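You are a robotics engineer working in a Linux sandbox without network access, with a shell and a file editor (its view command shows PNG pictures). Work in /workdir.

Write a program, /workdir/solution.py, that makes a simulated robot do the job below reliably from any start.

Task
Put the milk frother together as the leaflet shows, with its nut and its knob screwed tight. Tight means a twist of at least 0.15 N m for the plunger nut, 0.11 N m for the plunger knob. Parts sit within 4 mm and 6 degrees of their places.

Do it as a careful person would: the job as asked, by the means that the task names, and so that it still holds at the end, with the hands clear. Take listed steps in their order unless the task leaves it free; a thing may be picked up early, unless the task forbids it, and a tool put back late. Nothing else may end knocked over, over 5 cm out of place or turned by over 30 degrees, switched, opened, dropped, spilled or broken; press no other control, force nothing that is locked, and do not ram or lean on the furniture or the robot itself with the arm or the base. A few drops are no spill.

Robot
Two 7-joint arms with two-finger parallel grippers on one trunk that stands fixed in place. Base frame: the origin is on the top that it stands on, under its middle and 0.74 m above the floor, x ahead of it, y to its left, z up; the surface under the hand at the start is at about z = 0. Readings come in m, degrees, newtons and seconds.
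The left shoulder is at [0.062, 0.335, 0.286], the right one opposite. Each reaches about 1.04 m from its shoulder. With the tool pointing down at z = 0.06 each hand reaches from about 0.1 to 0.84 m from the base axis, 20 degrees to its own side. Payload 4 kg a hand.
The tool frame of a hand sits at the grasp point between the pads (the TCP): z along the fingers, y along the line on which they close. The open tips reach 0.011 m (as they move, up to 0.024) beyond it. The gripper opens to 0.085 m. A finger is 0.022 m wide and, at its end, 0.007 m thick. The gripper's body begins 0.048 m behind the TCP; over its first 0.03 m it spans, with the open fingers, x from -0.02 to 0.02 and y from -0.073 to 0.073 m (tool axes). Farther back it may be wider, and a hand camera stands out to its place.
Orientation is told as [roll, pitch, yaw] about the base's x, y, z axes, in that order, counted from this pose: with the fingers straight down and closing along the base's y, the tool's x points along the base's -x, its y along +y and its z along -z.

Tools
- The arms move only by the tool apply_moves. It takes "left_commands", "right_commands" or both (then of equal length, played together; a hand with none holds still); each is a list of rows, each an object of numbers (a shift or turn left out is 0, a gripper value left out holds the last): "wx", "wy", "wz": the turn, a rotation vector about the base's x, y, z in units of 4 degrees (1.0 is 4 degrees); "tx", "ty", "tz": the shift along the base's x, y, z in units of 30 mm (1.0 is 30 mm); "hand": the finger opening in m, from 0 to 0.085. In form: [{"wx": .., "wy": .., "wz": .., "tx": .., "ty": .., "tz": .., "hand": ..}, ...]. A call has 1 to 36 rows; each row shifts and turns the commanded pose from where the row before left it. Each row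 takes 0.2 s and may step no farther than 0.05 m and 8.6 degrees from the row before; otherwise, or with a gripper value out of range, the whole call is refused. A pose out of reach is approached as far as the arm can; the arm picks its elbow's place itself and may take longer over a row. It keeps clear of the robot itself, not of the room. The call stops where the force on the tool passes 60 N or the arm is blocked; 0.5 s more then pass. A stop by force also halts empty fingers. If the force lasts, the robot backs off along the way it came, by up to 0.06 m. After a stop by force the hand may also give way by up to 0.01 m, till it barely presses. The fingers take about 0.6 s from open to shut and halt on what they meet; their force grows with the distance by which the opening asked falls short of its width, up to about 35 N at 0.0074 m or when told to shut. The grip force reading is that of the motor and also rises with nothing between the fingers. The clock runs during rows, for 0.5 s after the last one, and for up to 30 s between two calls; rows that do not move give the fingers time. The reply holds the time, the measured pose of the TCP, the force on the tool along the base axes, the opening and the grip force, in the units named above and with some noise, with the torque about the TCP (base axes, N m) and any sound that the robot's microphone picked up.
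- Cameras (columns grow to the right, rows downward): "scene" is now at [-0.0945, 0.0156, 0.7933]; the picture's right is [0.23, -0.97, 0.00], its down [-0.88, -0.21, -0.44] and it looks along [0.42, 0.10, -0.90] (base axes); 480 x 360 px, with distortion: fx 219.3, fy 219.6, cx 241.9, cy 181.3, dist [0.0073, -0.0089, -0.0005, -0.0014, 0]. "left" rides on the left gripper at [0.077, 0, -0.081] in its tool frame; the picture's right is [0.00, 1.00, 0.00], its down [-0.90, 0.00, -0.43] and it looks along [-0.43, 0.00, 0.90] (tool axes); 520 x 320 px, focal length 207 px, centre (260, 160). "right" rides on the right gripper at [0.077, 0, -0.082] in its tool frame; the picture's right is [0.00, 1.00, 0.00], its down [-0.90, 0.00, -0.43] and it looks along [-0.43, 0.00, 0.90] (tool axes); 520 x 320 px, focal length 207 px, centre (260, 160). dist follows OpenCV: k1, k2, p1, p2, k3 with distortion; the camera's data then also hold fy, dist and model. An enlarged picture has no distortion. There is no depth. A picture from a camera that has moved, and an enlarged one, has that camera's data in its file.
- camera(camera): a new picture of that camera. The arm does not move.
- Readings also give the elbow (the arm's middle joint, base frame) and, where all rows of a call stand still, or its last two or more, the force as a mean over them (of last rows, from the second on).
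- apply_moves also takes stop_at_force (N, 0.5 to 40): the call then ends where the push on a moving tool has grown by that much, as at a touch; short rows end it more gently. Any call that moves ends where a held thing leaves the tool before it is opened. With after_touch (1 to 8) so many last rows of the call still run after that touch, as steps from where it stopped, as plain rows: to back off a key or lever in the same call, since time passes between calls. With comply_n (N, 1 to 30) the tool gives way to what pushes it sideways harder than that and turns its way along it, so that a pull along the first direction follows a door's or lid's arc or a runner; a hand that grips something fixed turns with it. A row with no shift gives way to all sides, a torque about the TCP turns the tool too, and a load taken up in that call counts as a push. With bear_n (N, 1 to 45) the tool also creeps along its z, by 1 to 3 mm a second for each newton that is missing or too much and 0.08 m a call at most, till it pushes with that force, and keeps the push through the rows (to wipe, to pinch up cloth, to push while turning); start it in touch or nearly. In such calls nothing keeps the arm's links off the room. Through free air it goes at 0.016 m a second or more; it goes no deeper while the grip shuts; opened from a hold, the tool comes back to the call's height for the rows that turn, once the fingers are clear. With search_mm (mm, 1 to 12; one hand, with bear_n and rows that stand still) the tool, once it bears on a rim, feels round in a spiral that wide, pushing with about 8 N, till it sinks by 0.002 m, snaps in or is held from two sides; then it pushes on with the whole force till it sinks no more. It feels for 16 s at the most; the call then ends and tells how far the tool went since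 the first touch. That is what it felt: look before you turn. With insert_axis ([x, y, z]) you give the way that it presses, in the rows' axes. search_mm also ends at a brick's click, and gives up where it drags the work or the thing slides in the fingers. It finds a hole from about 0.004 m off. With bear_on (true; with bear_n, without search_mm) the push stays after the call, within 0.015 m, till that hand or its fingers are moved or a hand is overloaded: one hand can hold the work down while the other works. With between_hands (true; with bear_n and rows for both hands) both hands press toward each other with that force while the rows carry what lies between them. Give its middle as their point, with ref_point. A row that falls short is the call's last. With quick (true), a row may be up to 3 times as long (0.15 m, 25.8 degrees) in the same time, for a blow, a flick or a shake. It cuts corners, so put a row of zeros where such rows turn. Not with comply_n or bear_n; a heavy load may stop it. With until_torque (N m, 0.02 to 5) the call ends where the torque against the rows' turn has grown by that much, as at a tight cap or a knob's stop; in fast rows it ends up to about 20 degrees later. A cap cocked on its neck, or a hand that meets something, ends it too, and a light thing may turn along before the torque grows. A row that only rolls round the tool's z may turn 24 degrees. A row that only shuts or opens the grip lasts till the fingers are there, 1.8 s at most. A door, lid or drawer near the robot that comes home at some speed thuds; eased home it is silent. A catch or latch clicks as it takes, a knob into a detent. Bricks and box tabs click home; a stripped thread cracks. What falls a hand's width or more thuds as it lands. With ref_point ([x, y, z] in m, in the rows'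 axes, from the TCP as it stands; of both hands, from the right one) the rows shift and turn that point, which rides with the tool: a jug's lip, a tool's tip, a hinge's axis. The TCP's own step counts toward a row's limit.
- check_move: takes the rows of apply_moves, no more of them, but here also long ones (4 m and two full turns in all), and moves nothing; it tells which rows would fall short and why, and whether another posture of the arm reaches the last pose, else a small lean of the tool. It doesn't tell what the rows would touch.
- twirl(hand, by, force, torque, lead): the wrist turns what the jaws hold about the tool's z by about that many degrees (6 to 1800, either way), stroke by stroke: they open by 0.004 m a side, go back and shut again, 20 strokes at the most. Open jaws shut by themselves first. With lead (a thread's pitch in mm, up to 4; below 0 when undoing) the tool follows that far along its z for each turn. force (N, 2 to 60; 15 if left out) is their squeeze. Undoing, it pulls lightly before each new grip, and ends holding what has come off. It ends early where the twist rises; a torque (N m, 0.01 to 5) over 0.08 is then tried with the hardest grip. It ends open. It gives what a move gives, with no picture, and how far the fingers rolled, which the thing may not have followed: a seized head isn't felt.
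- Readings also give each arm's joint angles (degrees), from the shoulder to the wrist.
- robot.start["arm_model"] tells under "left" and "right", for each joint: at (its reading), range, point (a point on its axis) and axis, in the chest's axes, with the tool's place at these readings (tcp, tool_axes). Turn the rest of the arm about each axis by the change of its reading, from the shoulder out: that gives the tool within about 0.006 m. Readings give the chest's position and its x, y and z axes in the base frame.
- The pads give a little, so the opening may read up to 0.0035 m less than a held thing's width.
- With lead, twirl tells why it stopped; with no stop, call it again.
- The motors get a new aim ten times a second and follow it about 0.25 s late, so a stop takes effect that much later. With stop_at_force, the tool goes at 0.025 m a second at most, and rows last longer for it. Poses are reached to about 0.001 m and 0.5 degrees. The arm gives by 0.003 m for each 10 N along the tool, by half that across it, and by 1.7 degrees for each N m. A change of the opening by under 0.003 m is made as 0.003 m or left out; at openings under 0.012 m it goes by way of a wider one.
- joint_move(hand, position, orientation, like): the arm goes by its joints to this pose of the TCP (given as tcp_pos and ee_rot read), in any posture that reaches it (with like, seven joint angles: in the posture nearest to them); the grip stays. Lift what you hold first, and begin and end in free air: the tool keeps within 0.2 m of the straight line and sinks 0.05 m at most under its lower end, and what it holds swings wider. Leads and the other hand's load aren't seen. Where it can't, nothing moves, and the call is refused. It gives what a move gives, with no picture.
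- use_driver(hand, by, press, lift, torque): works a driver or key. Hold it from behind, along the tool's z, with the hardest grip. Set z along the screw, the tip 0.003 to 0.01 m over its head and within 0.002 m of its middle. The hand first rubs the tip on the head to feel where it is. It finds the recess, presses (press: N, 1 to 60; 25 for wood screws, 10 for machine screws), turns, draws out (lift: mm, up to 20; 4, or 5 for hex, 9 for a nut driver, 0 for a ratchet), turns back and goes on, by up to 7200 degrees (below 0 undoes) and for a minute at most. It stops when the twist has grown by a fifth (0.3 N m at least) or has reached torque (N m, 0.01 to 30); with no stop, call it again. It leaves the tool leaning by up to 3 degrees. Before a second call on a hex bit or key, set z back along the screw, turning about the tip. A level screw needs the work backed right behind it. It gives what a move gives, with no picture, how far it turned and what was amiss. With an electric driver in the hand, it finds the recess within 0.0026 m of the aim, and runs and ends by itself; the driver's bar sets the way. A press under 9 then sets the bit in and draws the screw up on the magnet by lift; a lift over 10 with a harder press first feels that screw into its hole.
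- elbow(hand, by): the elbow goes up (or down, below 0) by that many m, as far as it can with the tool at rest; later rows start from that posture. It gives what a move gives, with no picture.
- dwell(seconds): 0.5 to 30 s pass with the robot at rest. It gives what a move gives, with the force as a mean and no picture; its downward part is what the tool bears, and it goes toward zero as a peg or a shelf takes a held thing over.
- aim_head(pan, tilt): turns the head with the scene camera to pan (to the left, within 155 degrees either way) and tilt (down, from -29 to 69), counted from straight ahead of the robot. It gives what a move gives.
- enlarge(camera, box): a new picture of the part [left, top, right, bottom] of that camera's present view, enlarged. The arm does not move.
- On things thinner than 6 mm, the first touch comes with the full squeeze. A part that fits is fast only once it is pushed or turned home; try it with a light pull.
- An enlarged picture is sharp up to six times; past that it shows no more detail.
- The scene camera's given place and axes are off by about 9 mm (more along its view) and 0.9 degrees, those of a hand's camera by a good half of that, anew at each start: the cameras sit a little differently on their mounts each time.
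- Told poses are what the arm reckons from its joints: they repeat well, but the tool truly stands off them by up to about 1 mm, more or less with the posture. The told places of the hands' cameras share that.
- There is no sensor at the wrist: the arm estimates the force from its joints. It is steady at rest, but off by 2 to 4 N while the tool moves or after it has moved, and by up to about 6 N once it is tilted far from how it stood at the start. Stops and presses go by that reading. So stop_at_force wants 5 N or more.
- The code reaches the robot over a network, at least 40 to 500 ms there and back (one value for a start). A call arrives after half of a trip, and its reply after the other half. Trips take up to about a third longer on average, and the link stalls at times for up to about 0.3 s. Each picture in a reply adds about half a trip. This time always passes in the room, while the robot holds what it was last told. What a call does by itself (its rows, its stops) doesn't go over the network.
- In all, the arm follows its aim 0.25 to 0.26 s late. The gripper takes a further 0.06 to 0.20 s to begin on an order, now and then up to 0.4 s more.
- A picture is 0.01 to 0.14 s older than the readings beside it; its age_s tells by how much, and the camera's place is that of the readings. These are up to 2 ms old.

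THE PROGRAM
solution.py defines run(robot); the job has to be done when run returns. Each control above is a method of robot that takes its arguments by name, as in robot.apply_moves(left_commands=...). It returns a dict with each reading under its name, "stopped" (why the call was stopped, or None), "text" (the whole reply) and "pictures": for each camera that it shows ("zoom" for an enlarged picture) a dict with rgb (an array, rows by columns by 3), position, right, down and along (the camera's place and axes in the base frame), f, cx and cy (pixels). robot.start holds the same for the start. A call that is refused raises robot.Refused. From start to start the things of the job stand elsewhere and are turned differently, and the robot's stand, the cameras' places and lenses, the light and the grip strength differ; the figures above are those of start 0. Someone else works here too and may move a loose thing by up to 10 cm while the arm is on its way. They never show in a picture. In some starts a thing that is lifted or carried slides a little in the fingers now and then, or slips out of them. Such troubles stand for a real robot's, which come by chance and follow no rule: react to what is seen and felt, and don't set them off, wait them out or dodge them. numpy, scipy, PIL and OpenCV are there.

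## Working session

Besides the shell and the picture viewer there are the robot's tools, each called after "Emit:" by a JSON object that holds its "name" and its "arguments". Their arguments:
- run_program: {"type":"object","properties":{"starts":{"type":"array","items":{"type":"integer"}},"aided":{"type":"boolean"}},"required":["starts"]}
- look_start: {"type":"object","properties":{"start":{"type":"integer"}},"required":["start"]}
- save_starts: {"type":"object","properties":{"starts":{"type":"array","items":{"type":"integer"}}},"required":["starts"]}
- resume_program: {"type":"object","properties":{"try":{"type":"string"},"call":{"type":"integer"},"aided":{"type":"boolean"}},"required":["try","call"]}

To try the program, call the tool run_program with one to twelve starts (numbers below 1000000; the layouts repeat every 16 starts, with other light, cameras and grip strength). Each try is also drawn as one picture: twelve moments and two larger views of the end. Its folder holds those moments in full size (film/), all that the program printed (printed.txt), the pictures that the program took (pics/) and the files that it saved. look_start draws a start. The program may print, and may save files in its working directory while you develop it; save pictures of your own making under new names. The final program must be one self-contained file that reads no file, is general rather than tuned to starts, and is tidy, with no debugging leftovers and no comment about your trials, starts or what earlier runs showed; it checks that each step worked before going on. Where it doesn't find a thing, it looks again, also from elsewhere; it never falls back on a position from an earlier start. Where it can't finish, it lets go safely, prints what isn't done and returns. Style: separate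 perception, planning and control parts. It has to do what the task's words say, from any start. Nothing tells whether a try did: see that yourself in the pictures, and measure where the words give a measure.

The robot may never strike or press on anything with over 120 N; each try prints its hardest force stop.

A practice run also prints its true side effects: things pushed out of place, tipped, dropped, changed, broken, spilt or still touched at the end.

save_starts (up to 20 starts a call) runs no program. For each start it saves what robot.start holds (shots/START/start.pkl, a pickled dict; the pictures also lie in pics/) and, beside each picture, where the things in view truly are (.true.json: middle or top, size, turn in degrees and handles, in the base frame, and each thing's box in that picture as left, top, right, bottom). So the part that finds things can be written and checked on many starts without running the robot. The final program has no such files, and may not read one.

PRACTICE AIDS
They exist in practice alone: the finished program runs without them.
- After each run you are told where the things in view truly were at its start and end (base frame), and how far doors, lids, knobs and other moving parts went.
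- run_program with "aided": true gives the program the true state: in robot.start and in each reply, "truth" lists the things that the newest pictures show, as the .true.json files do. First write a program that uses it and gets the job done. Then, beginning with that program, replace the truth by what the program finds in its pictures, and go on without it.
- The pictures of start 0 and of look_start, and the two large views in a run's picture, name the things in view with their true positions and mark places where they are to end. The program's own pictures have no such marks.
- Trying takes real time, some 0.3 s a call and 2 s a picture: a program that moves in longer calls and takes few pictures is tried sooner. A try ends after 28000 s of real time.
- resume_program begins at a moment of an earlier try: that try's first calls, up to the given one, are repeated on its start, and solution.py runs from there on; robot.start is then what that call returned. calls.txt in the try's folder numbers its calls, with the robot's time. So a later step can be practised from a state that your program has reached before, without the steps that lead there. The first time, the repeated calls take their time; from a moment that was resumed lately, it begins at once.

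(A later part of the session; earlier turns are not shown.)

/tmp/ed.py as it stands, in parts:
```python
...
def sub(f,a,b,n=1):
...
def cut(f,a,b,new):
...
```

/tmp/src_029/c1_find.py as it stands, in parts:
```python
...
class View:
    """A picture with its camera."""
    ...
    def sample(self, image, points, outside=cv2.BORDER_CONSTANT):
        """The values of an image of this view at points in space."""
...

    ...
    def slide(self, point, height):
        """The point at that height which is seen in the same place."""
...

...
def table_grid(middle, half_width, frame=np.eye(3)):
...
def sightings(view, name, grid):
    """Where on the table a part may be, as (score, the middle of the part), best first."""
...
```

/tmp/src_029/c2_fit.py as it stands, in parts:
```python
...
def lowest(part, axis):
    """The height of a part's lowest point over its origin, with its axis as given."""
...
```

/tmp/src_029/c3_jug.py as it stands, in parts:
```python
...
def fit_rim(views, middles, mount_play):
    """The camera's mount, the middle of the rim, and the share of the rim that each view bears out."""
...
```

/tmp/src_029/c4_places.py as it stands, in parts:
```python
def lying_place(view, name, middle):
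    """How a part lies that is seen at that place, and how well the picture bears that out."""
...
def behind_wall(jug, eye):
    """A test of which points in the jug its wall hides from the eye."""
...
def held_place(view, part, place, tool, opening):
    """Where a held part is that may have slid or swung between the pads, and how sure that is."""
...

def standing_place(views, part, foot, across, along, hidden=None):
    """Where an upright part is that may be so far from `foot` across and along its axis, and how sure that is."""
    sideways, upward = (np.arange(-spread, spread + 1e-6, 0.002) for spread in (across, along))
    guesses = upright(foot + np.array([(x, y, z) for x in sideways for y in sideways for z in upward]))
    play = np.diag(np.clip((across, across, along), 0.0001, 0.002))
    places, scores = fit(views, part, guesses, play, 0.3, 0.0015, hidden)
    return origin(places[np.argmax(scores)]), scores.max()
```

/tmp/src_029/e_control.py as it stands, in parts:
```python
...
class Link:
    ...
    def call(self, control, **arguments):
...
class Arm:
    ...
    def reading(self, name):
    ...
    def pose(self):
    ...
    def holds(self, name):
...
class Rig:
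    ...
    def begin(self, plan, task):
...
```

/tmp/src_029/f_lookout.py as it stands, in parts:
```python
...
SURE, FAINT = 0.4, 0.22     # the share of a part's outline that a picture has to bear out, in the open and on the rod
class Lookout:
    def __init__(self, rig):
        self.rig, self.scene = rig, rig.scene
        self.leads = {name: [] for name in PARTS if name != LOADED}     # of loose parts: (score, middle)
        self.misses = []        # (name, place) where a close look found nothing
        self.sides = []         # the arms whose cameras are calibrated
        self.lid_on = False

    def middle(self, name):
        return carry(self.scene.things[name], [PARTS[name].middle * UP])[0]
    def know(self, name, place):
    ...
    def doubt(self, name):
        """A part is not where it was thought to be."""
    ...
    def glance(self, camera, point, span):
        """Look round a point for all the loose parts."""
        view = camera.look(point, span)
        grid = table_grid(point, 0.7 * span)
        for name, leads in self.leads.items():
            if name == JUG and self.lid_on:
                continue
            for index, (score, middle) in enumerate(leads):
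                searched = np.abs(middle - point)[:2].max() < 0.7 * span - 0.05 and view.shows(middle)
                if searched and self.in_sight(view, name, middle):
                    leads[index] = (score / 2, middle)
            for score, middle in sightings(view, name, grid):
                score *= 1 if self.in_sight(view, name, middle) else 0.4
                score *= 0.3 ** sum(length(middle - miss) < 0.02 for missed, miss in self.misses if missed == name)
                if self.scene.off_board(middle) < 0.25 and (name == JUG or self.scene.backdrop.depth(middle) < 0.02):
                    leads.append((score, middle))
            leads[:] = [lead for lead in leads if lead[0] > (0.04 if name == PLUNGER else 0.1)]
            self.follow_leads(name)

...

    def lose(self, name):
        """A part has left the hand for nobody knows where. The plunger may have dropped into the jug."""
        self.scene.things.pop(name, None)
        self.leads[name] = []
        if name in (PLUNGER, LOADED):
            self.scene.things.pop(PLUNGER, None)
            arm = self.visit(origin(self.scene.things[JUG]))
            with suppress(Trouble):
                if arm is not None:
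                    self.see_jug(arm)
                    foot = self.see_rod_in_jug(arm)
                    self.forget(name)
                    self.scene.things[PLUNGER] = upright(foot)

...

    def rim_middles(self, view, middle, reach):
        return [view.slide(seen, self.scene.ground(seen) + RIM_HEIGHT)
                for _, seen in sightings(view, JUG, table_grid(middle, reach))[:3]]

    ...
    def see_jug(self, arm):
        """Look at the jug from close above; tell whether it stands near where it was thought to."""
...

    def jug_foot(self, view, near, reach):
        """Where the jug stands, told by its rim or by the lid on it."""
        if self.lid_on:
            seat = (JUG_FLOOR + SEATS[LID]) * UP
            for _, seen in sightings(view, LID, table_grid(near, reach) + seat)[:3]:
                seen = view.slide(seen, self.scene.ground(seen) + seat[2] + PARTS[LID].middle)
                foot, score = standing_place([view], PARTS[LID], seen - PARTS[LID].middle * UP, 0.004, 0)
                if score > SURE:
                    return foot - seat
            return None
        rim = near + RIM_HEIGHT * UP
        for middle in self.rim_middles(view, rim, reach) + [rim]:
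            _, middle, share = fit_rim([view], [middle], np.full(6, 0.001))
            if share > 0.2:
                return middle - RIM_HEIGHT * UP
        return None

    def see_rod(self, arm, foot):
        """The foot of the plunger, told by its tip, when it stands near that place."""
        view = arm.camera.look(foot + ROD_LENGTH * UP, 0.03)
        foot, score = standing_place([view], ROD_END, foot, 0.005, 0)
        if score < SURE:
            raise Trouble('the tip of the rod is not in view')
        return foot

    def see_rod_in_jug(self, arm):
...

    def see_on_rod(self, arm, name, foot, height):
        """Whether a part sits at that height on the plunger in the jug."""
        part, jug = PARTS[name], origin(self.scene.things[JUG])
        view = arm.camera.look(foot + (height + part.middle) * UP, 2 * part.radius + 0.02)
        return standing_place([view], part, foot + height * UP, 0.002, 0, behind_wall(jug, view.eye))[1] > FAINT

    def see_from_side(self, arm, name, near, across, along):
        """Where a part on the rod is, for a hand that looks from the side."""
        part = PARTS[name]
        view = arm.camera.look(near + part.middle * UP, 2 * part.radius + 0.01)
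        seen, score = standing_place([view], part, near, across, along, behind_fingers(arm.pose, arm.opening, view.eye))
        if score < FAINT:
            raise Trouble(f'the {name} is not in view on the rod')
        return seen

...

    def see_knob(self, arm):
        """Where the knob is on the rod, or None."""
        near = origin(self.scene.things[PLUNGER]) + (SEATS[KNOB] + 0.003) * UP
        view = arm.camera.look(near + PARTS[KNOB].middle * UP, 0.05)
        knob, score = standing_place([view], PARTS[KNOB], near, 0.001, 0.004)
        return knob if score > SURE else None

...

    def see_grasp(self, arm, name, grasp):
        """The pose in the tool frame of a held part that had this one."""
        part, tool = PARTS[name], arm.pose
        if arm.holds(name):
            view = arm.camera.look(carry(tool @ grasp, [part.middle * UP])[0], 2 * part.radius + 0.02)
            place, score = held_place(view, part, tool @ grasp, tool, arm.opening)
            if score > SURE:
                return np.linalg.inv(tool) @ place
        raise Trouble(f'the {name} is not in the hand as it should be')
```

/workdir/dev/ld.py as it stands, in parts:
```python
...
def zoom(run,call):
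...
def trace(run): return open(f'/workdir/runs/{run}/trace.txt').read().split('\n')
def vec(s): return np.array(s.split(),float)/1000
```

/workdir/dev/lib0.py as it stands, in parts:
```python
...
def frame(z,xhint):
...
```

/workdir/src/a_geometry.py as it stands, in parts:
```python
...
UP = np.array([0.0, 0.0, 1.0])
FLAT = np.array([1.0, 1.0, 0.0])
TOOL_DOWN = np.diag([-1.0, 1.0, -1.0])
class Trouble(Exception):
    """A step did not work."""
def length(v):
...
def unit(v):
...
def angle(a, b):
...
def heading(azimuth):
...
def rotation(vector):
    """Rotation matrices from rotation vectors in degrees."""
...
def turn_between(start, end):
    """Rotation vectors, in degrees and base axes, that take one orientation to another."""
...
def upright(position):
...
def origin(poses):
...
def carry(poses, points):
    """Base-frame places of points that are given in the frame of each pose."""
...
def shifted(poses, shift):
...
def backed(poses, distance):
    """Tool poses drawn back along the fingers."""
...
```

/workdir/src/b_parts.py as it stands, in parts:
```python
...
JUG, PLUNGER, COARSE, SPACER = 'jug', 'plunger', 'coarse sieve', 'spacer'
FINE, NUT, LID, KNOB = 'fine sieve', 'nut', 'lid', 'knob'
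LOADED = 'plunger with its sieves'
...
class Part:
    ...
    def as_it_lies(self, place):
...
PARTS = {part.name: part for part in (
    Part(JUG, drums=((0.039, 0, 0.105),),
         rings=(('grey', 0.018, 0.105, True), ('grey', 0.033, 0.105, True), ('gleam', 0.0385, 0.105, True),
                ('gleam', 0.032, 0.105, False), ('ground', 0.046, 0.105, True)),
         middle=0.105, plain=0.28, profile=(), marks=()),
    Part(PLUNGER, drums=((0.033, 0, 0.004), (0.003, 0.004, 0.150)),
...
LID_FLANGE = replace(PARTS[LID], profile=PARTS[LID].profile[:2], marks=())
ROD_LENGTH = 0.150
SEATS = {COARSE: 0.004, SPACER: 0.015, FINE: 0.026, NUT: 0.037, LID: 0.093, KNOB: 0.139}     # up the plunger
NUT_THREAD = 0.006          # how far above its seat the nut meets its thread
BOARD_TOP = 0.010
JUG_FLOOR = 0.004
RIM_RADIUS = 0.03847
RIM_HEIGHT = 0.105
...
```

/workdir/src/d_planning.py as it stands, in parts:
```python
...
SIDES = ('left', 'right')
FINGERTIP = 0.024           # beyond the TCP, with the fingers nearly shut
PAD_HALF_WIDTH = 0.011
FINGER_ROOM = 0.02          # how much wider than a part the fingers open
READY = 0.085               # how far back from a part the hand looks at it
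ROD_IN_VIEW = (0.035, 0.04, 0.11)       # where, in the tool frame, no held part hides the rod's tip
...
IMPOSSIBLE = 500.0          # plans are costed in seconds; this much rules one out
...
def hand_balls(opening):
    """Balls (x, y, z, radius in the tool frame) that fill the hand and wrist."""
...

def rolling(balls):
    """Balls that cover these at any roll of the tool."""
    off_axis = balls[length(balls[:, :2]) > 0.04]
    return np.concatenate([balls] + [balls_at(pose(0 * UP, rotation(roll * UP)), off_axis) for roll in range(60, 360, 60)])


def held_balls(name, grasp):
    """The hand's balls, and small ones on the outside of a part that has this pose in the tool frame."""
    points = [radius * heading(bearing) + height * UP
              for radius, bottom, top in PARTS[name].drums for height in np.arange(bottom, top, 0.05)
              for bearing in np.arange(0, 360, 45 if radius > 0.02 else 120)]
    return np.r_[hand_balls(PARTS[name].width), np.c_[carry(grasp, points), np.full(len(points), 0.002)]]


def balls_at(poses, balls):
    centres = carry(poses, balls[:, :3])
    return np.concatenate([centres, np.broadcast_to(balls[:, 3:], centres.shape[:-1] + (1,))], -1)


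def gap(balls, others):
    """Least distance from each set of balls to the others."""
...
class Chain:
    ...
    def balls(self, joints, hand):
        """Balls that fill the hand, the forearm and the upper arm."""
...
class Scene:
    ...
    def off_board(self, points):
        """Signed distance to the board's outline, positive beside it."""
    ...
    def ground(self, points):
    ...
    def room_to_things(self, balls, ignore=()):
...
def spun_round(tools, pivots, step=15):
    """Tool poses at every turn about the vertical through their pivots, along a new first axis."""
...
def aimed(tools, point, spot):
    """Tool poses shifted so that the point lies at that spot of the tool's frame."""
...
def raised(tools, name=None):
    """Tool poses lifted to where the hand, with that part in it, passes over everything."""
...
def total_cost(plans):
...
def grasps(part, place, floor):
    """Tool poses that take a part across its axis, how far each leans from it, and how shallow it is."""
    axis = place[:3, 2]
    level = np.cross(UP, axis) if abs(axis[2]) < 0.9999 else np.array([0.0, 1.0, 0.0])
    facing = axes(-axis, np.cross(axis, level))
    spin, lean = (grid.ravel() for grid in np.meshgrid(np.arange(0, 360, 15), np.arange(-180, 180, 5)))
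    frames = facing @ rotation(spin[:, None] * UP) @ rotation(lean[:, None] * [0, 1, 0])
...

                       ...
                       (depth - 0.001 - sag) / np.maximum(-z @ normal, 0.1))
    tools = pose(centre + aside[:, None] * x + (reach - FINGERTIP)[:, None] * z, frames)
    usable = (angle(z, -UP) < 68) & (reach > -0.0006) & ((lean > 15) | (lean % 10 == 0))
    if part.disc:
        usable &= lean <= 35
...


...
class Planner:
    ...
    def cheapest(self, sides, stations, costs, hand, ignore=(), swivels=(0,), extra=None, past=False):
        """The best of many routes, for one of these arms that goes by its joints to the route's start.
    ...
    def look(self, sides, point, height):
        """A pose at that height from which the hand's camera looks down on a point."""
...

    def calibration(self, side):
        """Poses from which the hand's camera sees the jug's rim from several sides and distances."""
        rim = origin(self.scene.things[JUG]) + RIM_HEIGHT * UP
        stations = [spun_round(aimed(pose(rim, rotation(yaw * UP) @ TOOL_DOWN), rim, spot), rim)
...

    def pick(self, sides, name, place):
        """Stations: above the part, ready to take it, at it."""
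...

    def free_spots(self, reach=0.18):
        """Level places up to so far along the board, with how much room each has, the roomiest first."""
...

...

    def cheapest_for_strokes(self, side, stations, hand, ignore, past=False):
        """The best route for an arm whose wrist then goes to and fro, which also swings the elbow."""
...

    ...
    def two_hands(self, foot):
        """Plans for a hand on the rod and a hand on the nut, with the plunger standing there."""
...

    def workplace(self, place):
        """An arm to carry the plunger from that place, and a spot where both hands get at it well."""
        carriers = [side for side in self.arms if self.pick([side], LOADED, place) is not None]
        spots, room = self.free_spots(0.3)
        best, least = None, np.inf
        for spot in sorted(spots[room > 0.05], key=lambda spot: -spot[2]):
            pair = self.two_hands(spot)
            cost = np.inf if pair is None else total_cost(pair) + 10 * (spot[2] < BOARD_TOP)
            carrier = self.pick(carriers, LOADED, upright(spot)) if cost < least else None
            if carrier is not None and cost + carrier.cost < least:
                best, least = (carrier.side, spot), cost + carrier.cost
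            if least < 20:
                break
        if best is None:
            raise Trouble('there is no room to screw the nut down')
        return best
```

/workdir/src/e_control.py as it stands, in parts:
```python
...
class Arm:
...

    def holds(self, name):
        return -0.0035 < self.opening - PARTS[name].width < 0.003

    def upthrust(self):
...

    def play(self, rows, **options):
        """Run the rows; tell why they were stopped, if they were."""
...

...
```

```bash
cd /workdir; cat > /tmp/e2.py <<'EOF'
exec(open('/tmp/ed.py').read())
P='src/d_planning.py'
cut(P,"def rolling(balls):","def balls_at",'''def rolling(balls):
    """Balls that cover these at any roll of the tool."""
    rolls = pose(0 * UP, rotation(np.arange(60, 360, 60)[:, None] * UP))
    return np.concatenate([balls, *balls_at(rolls, balls[length(balls[:, :2]) > 0.04])])


def straight_grasp(part):
    """The pose in the tool frame of a part that is held along its axis."""
    return pose((FINGERTIP - part.reach + part.grip) * UP, TOOL_DOWN)


def held_balls(part, grasp):
    """The hand's balls, and small ones on the outside of a part that has this pose in the tool frame."""
    points = [radius * heading(bearing) + height * UP
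              for radius, bottom, top in part.drums for height in np.arange(bottom, top, 0.05)
              for bearing in np.arange(0, 360, 45 if radius > 0.02 else 120)]
    return np.r_[hand_balls(part.width), np.c_[carry(grasp, points), np.full(len(points), 0.002)]]


''')
sub(P,'''    tools = pose(centre + aside[:, None] * x + (reach - FINGERTIP)[:, None] * z, frames)
''','''    fingertip = np.interp(part.width, (0.05, 0.085), (FINGERTIP, OPEN_FINGERTIP))
    tools = pose(centre + aside[:, None] * x + (reach - fingertip)[:, None] * z, frames)
''')
sub(P,"FINGERTIP = 0.024           # beyond the TCP, with the fingers nearly shut\n","FINGERTIP, OPEN_FINGERTIP = 0.024, 0.011    # beyond the TCP, with the fingers nearly shut and wide open\n")
cut(P,"    def calibration(self, side):","        rim = origin(self.scene.things[JUG])",'''    def peer(self, sides):
        """A pose from which an empty hand looks down into the jug."""
        tip = origin(self.scene.things[JUG]) + (JUG_FLOOR + ROD_LENGTH) * UP
        return self.cheapest(sides, [spun_round(aimed(pose(tip, TOOL_DOWN), tip, ROD_IN_VIEW), tip, 30)], 0,
                             hand_balls(0.085))

    def calibration(self, side):
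        """Poses from which the hand's camera sees the jug's rim from several sides and distances."""
''')
cut(P,"    def pick(self, sides, name, place):","    def free_spots",'''    def pick(self, sides, name, place, near=None):
        """Stations: above the part, ready to take it, at it. With `near`, the hand is about ready at that pose."""
        part = PARTS[name].as_it_lies(place)
        on_table = origin(place)[2] + lowest(part, place[:3, 2]) < BOARD_TOP / 2
        tools, lean, shallow = grasps(part, place, 0 if on_table else BOARD_TOP)
        ready, hand = backed(tools, READY), hand_balls(part.width + FINGER_ROOM)
        tips = balls_at(tools, hand[:4])
        low = tips[..., 2] - tips[..., 3] < BOARD_TOP
        over_edge = low * np.clip(0.012 - self.scene.off_board(tips[..., :3]), 0, None)
        costs = lean / 3 + 1000 * shallow + 15 * (lean > part.lean) + 2000 * on_table * over_edge.max(-1)
        if near is not None:
            costs += IMPOSSIBLE * ((length(turn_between(near, ready)) > 32)
                                   | (length(origin(near) - origin(ready)) > 0.05))
        return self.cheapest(sides, [raised(ready, name), ready, tools], costs, hand,
                             (name, PLUNGER) if name == LOADED else (name,))

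''')
cut(P,"    def free_spots(self","    def cheapest_for_strokes",'''    def free_spots(self, reach):
        """Level places up to so far along the board that have room for a part, the roomiest first."""
        spots = carry(self.scene.board.place, [(along, across, 0) for along in np.arange(-reach, reach + 0.01, 0.03)
                                               for across in (-0.06, 0, 0.06)])
        spots = spots[np.abs(self.scene.off_board(spots) - 0.01) > 0.048]
        spots[:, 2] = self.scene.ground(spots)
        room = self.scene.room_to_things(np.c_[spots + 0.005 * UP, np.zeros(len(spots))][:, None], (LOADED,))
        return spots[np.argsort(-room)[:np.sum(room > 0.05)]]

    def set_down(self, side, part, grasp, spots):
        """Stations: above a spot, the held part on it as upright as the hand allows, the hand drawn back."""
        tool = np.linalg.inv(grasp)
        lean = angle(tool[:3, 2], -UP)
        tilts = np.array([tilt for tilt in part.drops if lean - 66 < tilt <= lean or tilt == 180])
        frames = rotation(tilts[:, None] * unit(np.cross(UP, tool[:3, 2]) + 1e-6 * FLAT))
        places = pose(spots[:, None] - lowest(part, frames[..., 2])[:, None] * UP, frames)
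        tools = spun_round(places @ tool, origin(places), 20)
        stations = [raised(tools, part.name), tools, raised(backed(tools, READY), part.name)]
        costs = np.broadcast_to(tilts * (1 + (tilts > 25)), tools.shape[:-2])
        return self.cheapest([side], stations, costs, held_balls(part, grasp), (part.name,))

    def fitting(self, side, part, grasp):
        """Stations: where the camera sees past the held part to the jug, the part over its place, the part in it."""
        jug = origin(self.scene.things[JUG])
        if part.name in (PLUNGER, LOADED):
            mouth, spot, depth = jug + RIM_HEIGHT * UP, (0.05, 0.08, 0.2), RIM_HEIGHT - JUG_FLOOR
        else:
            mouth, spot, depth = jug + (JUG_FLOOR + ROD_LENGTH) * UP, ROD_IN_VIEW, 0.005 if part.name == KNOB else 0.06
        tools = spun_round(upright(mouth) @ np.linalg.inv(grasp), mouth)
        hand = held_balls(part, grasp)
        stations = [aimed(tools, mouth, spot), shifted(tools, 0.02 * UP), shifted(tools, -depth * UP)]
        if part.name == KNOB:
            return self.cheapest_for_strokes(side, stations, hand, (JUG, PLUNGER))
        return self.cheapest([side], stations, 0, hand, (JUG, PLUNGER))

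    def fitters(self, part):
        """The arms that get at the jug well with a part that they hold straight."""
        plans = list(filter(None, (self.fitting(side, part, straight_grasp(part)) for side in self.arms)))
        return [plan.side for plan in plans if plan.cost < min(plan.cost for plan in plans) + 20]

''')
cut(P,"    def workplace(self, place):",None,'''    def workplace(self, place):
        """An arm to carry the plunger from that place, and a spot where both hands get at it well."""
        part, best, least = PARTS[LOADED], None, np.inf
        picks = list(filter(None, (self.pick([side], LOADED, place) for side in self.arms)))
        for spot in sorted(self.free_spots(0.3), key=lambda spot: -spot[2]):
            pair = self.two_hands(spot)
            work = np.inf if pair is None else total_cost(pair) + 10 * (spot[2] < BOARD_TOP)
            for pick in picks if work < least else ():
                put = self.set_down(pick.side, part, np.linalg.inv(pick.stations[-1]) @ place, spot[None])
                if put is not None and work + pick.cost + put.cost < least:
                    best, least = (pick.side, spot), work + pick.cost + put.cost
            if least < 25:
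                break
        if best is None:
            raise Trouble('there is no room to screw the nut down')
        return best

''')

C='src/e_control.py'
sub(C,'''    def holds(self, name):
        return -0.0035 < self.opening - PARTS[name].width < 0.003
''','''    def holds(self, part):
        return -0.0035 < self.opening - part.width < 0.003
''')
sub(C,'''    def play(self, rows, **options):''','''    def twist(self):
        """The torque on the tool at rest about the vertical."""
        self.link.call('dwell', seconds=0.5)
        return float(self.reading('torque')[2])

    def play(self, rows, **options):''')

sub('src/c4_places.py','''def standing_place(''','''def mesh_bearing(view, middle):
    """The direction, up to quarter turns, in which the wires of the level fine sieve run."""
    steps = np.arange(-96, 96) * 0.0003
    offsets = steps[:, None, None] * heading(0) + steps[None, :, None] * heading(90)
    mesh = view.sample(view.rgb, middle + offsets).mean(-1)
    mesh = (mesh - cv2.GaussianBlur(mesh, (0, 0), 4)) * (np.abs(length(offsets) - 0.021) < 0.007)
    waves = np.fft.fftfreq(512, 0.0003)
    waves = waves[:, None] + 1j * waves[None, :]
    power = np.abs(np.fft.fft2(mesh, (512, 512))) ** 4 * (np.abs(np.abs(waves) * MESH_PITCH - 1) < 0.15)
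    return np.degrees(np.angle(np.sum(power * waves ** 4))) / 4


def standing_place(''')
sub('src/b_parts.py',"BOARD_TOP = 0.010\n","MESH_PITCH = 0.002          # of the fine sieve\nBOARD_TOP = 0.010\n")
EOF
python /tmp/e2.py; grep -n -A22 "> workplace\|workplace" runs/029_start42/trace.txt | cut -c1-200 | head -60
cat > /tmp/t.py <<'EOF'
exec(open('/workdir/dev/ld.py').read())
for run in ('029_start35','029_start46','029_start43','029_start36','029_start44','029_start47','029_start37'):
    yaw=None
    for l in trace(run):
        m=re.search(r'truth fine sieve \[.*?\] (\S+)',l)
        if m: yaw=float(m.group(1))
        m=re.search(r'^ *(\d+) .*lying plunger with its sieves \[(.*?)\] tilt (\S+) score (\S+)',l)
        if not m: continue
        v=View(zoom(run,int(m.group(1)))); mid=vec(m.group(2))+.028*UP
        steps = np.arange(-96, 96) * 0.0003
        offsets = steps[:, None, None] * heading(0) + steps[None, :, None] * heading(90)
        mesh = v.sample(v.rgb, mid + offsets).mean(-1)
        mesh = (mesh - cv2.GaussianBlur(mesh, (0, 0), 4)) * (np.abs(length(offsets) - 0.021) < 0.007)
        F=np.abs(np.fft.fft2(mesh,(512,512))); w=np.fft.fftfreq(512,.0003); i,j=np.unravel_index(F.argmax(),F.shape)
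        print(run,yaw%90,'pitch %.2f'%(1000/np.hypot(w[i],w[j])),'peak dir %.1f'%(np.degrees(np.arctan2(w[j],w[i]))%90),'bearing %.1f'%(mesh_bearing(v,mid)%90))
EOF
python /tmp/t.py
```

```text
473: 188  310.0       < workplace [320.9 173.5  14. ] tilt 0.0 -> (right, [288.3 279.3  10. ]) cpu 7.4
474- 188  310.0       > out_of_jug right
475- 188  310.0         start reach the rod Plan(right 1 [ 62.  37.   0.  54.   0.  89. -32.])
476- 189  319.9         . swing right [320.9 173.5 310. ] tilt 180.0 -> None | at [321.  173.6 309.2] tilt 179.9 open 0.0373 grip 0.0 F [-1.6  0.3 -1.2] Tz -0.09 q [ 62.  37.  -0.  54.   0.  90. -33.]
477- 190  321.1         . grip right 0.026 -> None | at [321.3 173.4 310.1] tilt 179.9 open 0.0260 grip 0.1 F [-1.6  0.4 -0.3] Tz -0.11 q [ 62.  37.  -0.  53.   0.  90. -33.]
478- 190  321.1         > see_jug right
479- 191  321.1             rim [321.8 173.  115. ] share 0.98 mount [ 0. -0.  0.] truth centre [0.303, 0.175, 0.063] yaw 86.0
480- 191  321.1         < see_jug -> True cpu 0.1
481- 191  321.1         > see_rod_in_jug right
482- 191  321.1           > see_rod right [321.8 173.   14. ]
483- 192  321.1               standing rod end [321.  173.3  14. ] moved [-0.8  0.3 -0. ] score 0.69 truth centre [0.321, 0.174, 0.089] yaw 155.0
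484- 192  321.1           < see_rod -> [321.  173.3  14. ] cpu 0.1
485- 192  321.1         < see_rod_in_jug -> [321.  173.3  14. ] cpu 0.1
486- 192  321.1         > take right plunger with its sieves [321.  173.3  14. ] tilt 0.0 array(3, 4, 4)
487- 195  326.1           . go right [320.7 173.4 175. ] tilt 180.0 -> None | at [320.8 172.9 175. ] tilt 179.6 open 0.0260 grip 0.0 F [ 1.3 -2.   1.3] Tz -0.16 q [ 62.  41.  -1.  72.   0.  67. -32.]
488- 196  328.1           . touch right 0.003 -> False | at [321.  173.6 159.9] tilt 179.9 open 0.0260 grip 0.2 F [ 0.7 -0.8  0.9] Tz -0.11 q [ 62.  42.  -1.  72.   1.  66. -33.]
489- 197  329.4           . grip right 0 -> None | at [321.1 173.6 160. ] tilt 180.0 open 0.0055 grip 19.3 F [ 0.9 -1.1  1. ] Tz -0.12 q [ 62.  42.  -1.  72.   1.  66. -33.]
490- 198  332.4                   * truth plunger [0.32, 0.173, 0.239] 155.0 [0.066, 0.066, 0.15]
491- 198  332.4                   * truth coarse sieve [0.32, 0.173, 0.173] -174.0 [0.068, 0.068, 0.011]
492- 198  332.4                   * truth fine sieve [0.32, 0.174, 0.195] -129.0 [0.068, 0.068, 0.011]
493- 198  332.4                   * truth sieve spacer [0.32, 0.174, 0.184] 168.0 [0.018, 0.018, 0.011]
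494- 198  332.4                   * truth plunger nut [0.32, 0.173, 0.214] 123.0 [0.026, 0.026, 0.014]
495- 198  332.4           . go right [320.7 173.4 310. ] tilt 180.0 -> None | at [320.2 173.4 310. ] tilt 179.9 open 0.0055 grip 19.6 F [ 0.3  1.3 -1.9] Tz -0.15 q [ 62.  37.  -1.  54.   1.  90. -33.]
029_start35 5.0 pitch 1.96 peak dir 4.4 bearing 4.3
029_start35 22.0 pitch 1.91 peak dir 22.7 bearing 22.4
029_start46 73.0 pitch 1.94 peak dir 73.9 bearing 73.6
029_start46 86.0 pitch 1.91 peak dir 85.7 bearing 85.5
029_start43 44.0 pitch 1.89 peak dir 43.5 bearing 43.6
029_start43 61.0 pitch 1.90 peak dir 61.2 bearing 61.0
029_start36 11.0 pitch 1.96 peak dir 10.3 bearing 10.5
029_start36 26.0 pitch 1.91 peak dir 26.6 bearing 26.3
029_start44 21.0 pitch 1.87 peak dir 20.6 bearing 20.9
029_start44 34.0 pitch 1.86 peak dir 34.7 bearing 34.8
029_start47 68.0 pitch 1.91 peak dir 68.9 bearing 69.2
029_start47 2.0 pitch 1.94 peak dir 1.5 bearing 1.7
029_start37 88.0 pitch 1.94 peak dir 87.1 bearing 87.2
029_start37 13.0 pitch 1.92 peak dir 13.0 bearing 13.1
```

```bash
cd /workdir; cat > /tmp/e3.py <<'EOF'
exec(open('/tmp/ed.py').read())
P='src/d_planning.py'
sub('src/b_parts.py',"MESH_PITCH = 0.002          #","MESH_PITCH = 0.0019         #")
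cut(P,"    def workplace(self, place):",None,'''    def workplace(self, place):
        """An arm to carry the plunger from that place, and a spot where both hands get at it well."""
        picks = list(filter(None, (self.pick([side], LOADED, place) for side in self.arms)))
        best, least = None, np.inf
        for spot in sorted(self.free_spots(0.3), key=lambda spot: -spot[2]):
            pair = self.two_hands(spot)
            work = np.inf if pair is None else total_cost(pair) + 10 * (spot[2] < BOARD_TOP)
            for pick in picks if work < least else ():
                tools = spun_round(shifted(pick.stations[-1], spot - origin(place)), spot, 20)
                put = self.cheapest([pick.side], [raised(tools, LOADED), tools], 0, hand_balls(0.02), (LOADED,))
                if put is not None and work + pick.cost + put.cost < least:
                    best, least = (pick.side, spot), work + pick.cost + put.cost
            if least < 25:
                break
        if best is None:
            raise Trouble('there is no room to screw the nut down')
        return best


''')
L='src/f_lookout.py'
sub(L,'''        self.lid_on = False

''','''        self.lid_on = False     # whether the lid has been let go over the jug

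''')
sub(L,'''            if name == JUG and self.lid_on:
                continue
''','''            if name == JUG and len(self.sides) == len(SIDES):
                continue
''')
sub(L,'''        """Look round a point for all the loose parts."""''','''        """Look round a point for all the loose parts. The jug, once measured, is left to closer looks."""''')
cut(L,"    def lose(self, name):","    def rim_middles",'''    def peer(self):
        """Look down into the jug with an empty hand; return its arm."""
        for _ in range(3):
            arm = self.rig.begin(self.rig.planner.peer(self.sides), 'look into the jug')
            if self.see_jug(arm):
                return arm
        raise Trouble('the jug does not stay in its place')

    def lose(self, name):
        """A part has left the hand for nobody knows where. The plunger may have dropped into the jug."""
        self.scene.things.pop(name, None)
        self.leads[name] = []
        if name in (PLUNGER, LOADED):
            self.scene.things.pop(PLUNGER, None)
            with suppress(Trouble):
                self.see_rod_in_jug(self.peer())
                self.leads.pop(name)

    def inspect(self, arm, name):
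        """Look closely at a loose part; tell whether it is there."""
        middle = self.middle(name)
        view = arm.camera.look(middle, 2 * PARTS[name].radius + 0.04)
        seen = [view.slide(seen, middle[2]) for _, seen in sightings(view, name, table_grid(middle, 0.04))]
        for guess in seen[:2] + [middle]:
            place, score = lying_place(view, name, guess)
            if score > SURE:
                self.know(name, place)
                return True
        self.doubt(name)
        return False

''')
cut(L,"    def jug_foot(self","    def see_rod(self",'''    def jug_foot(self, view, near, reach):
        """Where the jug stands, told by the lid on it or by its rim."""
        if self.lid_on:
            seat, middle = (JUG_FLOOR + SEATS[LID]) * UP, LID_FLANGE.middle * UP
            seen = [view.slide(seen, self.scene.ground(seen) + seat[2] + middle[2])
                    for _, seen in sightings(view, LID, table_grid(near, reach) + seat)]
            for guess in [near + seat + middle] + seen[:3]:
                foot, score = standing_place([view], LID_FLANGE, guess - middle, 0.004, 0)
                if score > SURE:
                    return foot - seat
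        rim = near + RIM_HEIGHT * UP
        for middle in self.rim_middles(view, rim, reach) + [rim]:
            _, middle, share = fit_rim([view], [middle], np.full(6, 0.001))
            if share > 0.2:
                return middle - RIM_HEIGHT * UP
        return None

''')
cut(L,"    def see_on_rod(self","    def see_from_side",'''    def see_on_rod(self, arm, name):
        """Whether a part sits in its place on the plunger in the jug."""
        part, jug = PARTS[name], origin(self.scene.things[JUG])
        seat = self.see_rod_in_jug(arm) + (SEATS[name] + NUT_THREAD * (name == NUT)) * UP
        view = arm.camera.look(seat + part.middle * UP, 2 * part.radius + 0.02)
        return standing_place([view], part, seat, 0.002, 0, behind_wall(jug, view.eye))[1] > FAINT

''')
sub(L,'''    def see_knob(self, arm):''','''    def see_mesh(self, arm, foot):
        """How the fine sieve is turned on the plunger that stands there."""
        middle = foot + (SEATS[FINE] + PARTS[FINE].disc / 2) * UP
        return mesh_bearing(arm.camera.look(middle, 0.075), middle)

    def see_knob(self, arm):''')
cut(L,"    def see_grasp(self",None,'''    def see_grasp(self, arm, part, grasp):
        """The pose in the tool frame of a held part that had this one."""
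        tool = arm.pose
        if arm.holds(part):
            view = arm.camera.look(carry(tool @ grasp, [part.middle * UP])[0], 2 * part.radius + 0.02)
            place, score = held_place(view, part, tool @ grasp, tool, arm.opening)
            if score > SURE:
                return np.linalg.inv(tool) @ place
        raise Trouble(f'the {part.name} is not in the hand as it should be')


''')
EOF
python /tmp/e3.py
cat > /tmp/t.py <<'EOF'
exec(open('/workdir/dev/ld.py').read())
# flange fits with the lid on, and on open jugs
for run in ('029_start35','029_start46','029_start43','029_start36','029_start44','029_start47','029_start37'):
    L=trace(run); on=[]; off=[]
    for i,l in enumerate(L):
        m=re.search(r'^ *(\d+) .*standing lid \[(.*?)\] moved \[(.*?)\] score (\S+)',l)
        if m:
            v=View(zoom(run,int(m.group(1)))); foot=vec(m.group(2))
            cal=[x for x in L if 'rim [' in x][:2]
            f,s=standing_place([v],LID_FLANGE,foot,.004,0); f2,s2=standing_place([v],LID_FLANGE,foot+[.012,0,0],.004,0)
            on.append('%s>%.2f(%.2f)'%(m.group(4),s,s2))
        m=re.search(r'^ *(\d+) .* rim \[(.*?)\] share (\S+) mount \[ ?-?0\. ',l)
        if m and len(off)<5:
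            v=View(zoom(run,int(m.group(1)))); foot=vec(m.group(2))-RIM_HEIGHT*UP+(JUG_FLOOR+SEATS[LID])*UP
            off.append('%.2f'%standing_place([v],LID_FLANGE,foot,.004,0)[1])
    print(run,on,off,flush=True)
EOF
python /tmp/t.py
```

```text
029_start35 ['0.68>0.16(0.16)', '0.59>0.34(0.16)', '0.46>0.34(0.17)'] ['0.36', '0.21', '0.27', '0.39', '0.38']
029_start46 ['0.62>0.34(0.16)', '0.63>0.23(0.17)', '0.46>0.43(0.17)'] ['0.37', '0.34', '0.36', '0.33', '0.35']
029_start43 ['0.57>0.74(0.11)', '0.55>0.71(0.15)', '0.42>0.73(0.17)'] ['0.34', '0.33', '0.32', '0.33', '0.30']
029_start36 ['0.59>0.32(0.22)', '0.61>0.72(0.14)', '0.38>0.70(0.14)', '0.29>0.76(0.76)', '0.38>0.74(0.11)', '0.27>0.76(0.77)', '0.25>0.33(0.36)', '0.40>0.74(0.13)'] ['0.34', '0.31', '0.34', '0.33', '0.32']
029_start44 ['0.51>0.32(0.15)', '0.57>0.30(0.19)', '0.39>0.32(0.14)', '0.39>0.36(0.32)', '0.29>0.27(0.26)', '0.25>0.21(0.18)', '0.19>0.31(0.29)', '0.39>0.36(0.33)', '0.26>0.21(0.18)', '0.27>0.29(0.24)', '0.19>0.30(0.29)', '0.37>0.38(0.33)', '0.28>0.26(0.27)', '0.27>0.22(0.18)', '0.37>0.31(0.15)', '0.40>0.35(0.32)'] ['0.28', '0.26', '0.33', '0.28', '0.31']
029_start47 ['0.49>0.66(0.12)', '0.50>0.75(0.74)', '0.40>0.76(0.76)', '0.26>0.73(0.73)', '0.23>0.19(0.21)', '0.40>0.75(0.75)', '0.40>0.74(0.74)'] ['0.36', '0.36', '0.32', '0.32', '0.38']
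029_start37 ['0.58>0.31(0.35)', '0.64>0.42(0.37)', '0.46>0.43(0.39)'] ['0.39', '0.38', '0.38', '0.39', '0.33']
```

```bash
cd /workdir; cat >> dev/ld.py <<'EOF'
_M={}
def mounts_of(run):
    "the hand cameras' mounts, worked out again from the calibration pictures"
    if run not in _M:
        calls=[int(l.split()[0]) for l in open(f'/workdir/runs/{run}/calls.txt') if l.split()[-1]=='enlarge']; M={}; side=None
        for l in trace(run):
            m=re.search(r'> calibrate (\w+)',l)
            if m: side=m.group(1)
            m=re.search(r'^ *(\d+) .* rim \[(.*?)\] share',l)
            if m and side:
                k=calls.index(int(m.group(1))); views=[View(zoom(run,c)) for c in calls[k-4:k+1]]; rim=vec(m.group(2))
                mids=[([v.slide(s,rim[2]) for _,s in sightings(v,JUG,table_grid(rim,.07))]+[rim])[0] for v in views]
                M[side]=fit_rim(views,mids,np.repeat([5,.6],3))[0]; side=None
        _M[run]=M
    return _M[run]
def seen(run,call):
    "the view of that call, with its mount; the side is taken from the last trace line that names one"
    side=None
    for l in trace(run):
        if l[:4].strip().isdigit() and int(l[:4])>=call: break
        m=re.search(r'> (?:see_\w+|inspect|nut_gap) (left|right)',l)
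        if m: side=m.group(1)
    return View(zoom(run,call),mounts_of(run)[side])
EOF
sed -i 's/View(zoom(run,int(m.group(1))))/seen(run,int(m.group(1)))/' /tmp/t.py; python /tmp/t.py
```

```text
029_start35 ['0.68>0.82(0.15)', '0.59>0.77(0.17)', '0.46>0.77(0.17)'] ['0.33', '0.30', '0.31', '0.33', '0.34']
029_start46 ['0.62>0.78(0.17)', '0.63>0.79(0.17)', '0.46>0.79(0.18)'] ['0.34', '0.32', '0.35', '0.34', '0.33']
029_start43 ['0.57>0.74(0.10)', '0.55>0.71(0.13)', '0.42>0.74(0.15)'] ['0.33', '0.32', '0.32', '0.34', '0.31']
029_start36 ['0.59>0.70(0.22)', '0.61>0.72(0.13)', '0.38>0.75(0.12)', '0.29>0.75(0.17)', '0.38>0.75(0.11)', '0.27>0.75(0.16)', '0.25>0.31(0.33)', '0.40>0.76(0.11)'] ['0.36', '0.32', '0.32', '0.33', '0.36']
029_start44 ['0.51>0.71(0.15)', '0.57>0.66(0.15)', '0.39>0.71(0.15)', '0.39>0.74(0.17)', '0.29>0.33(0.29)', '0.25>0.20(0.25)', '0.19>0.72(0.16)', '0.39>0.75(0.17)', '0.26>0.16(0.31)', '0.27>0.32(0.29)', '0.19>0.63(0.14)', '0.37>0.73(0.15)', '0.28>0.33(0.28)', '0.27>0.17(0.29)', '0.37>0.72(0.14)', '0.40>0.72(0.18)'] ['0.31', '0.28', '0.35', '0.33', '0.34']
029_start47 ['0.49>0.69(0.14)', '0.50>0.67(0.14)', '0.40>0.70(0.17)', '0.26>0.68(0.20)', '0.23>0.18(0.25)', '0.40>0.70(0.16)', '0.40>0.70(0.20)'] ['0.32', '0.34', '0.35', '0.31', '0.34']
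029_start37 ['0.58>0.79(0.15)', '0.64>0.82(0.15)', '0.46>0.84(0.18)'] ['0.35', '0.33', '0.33', '0.35', '0.35']
```

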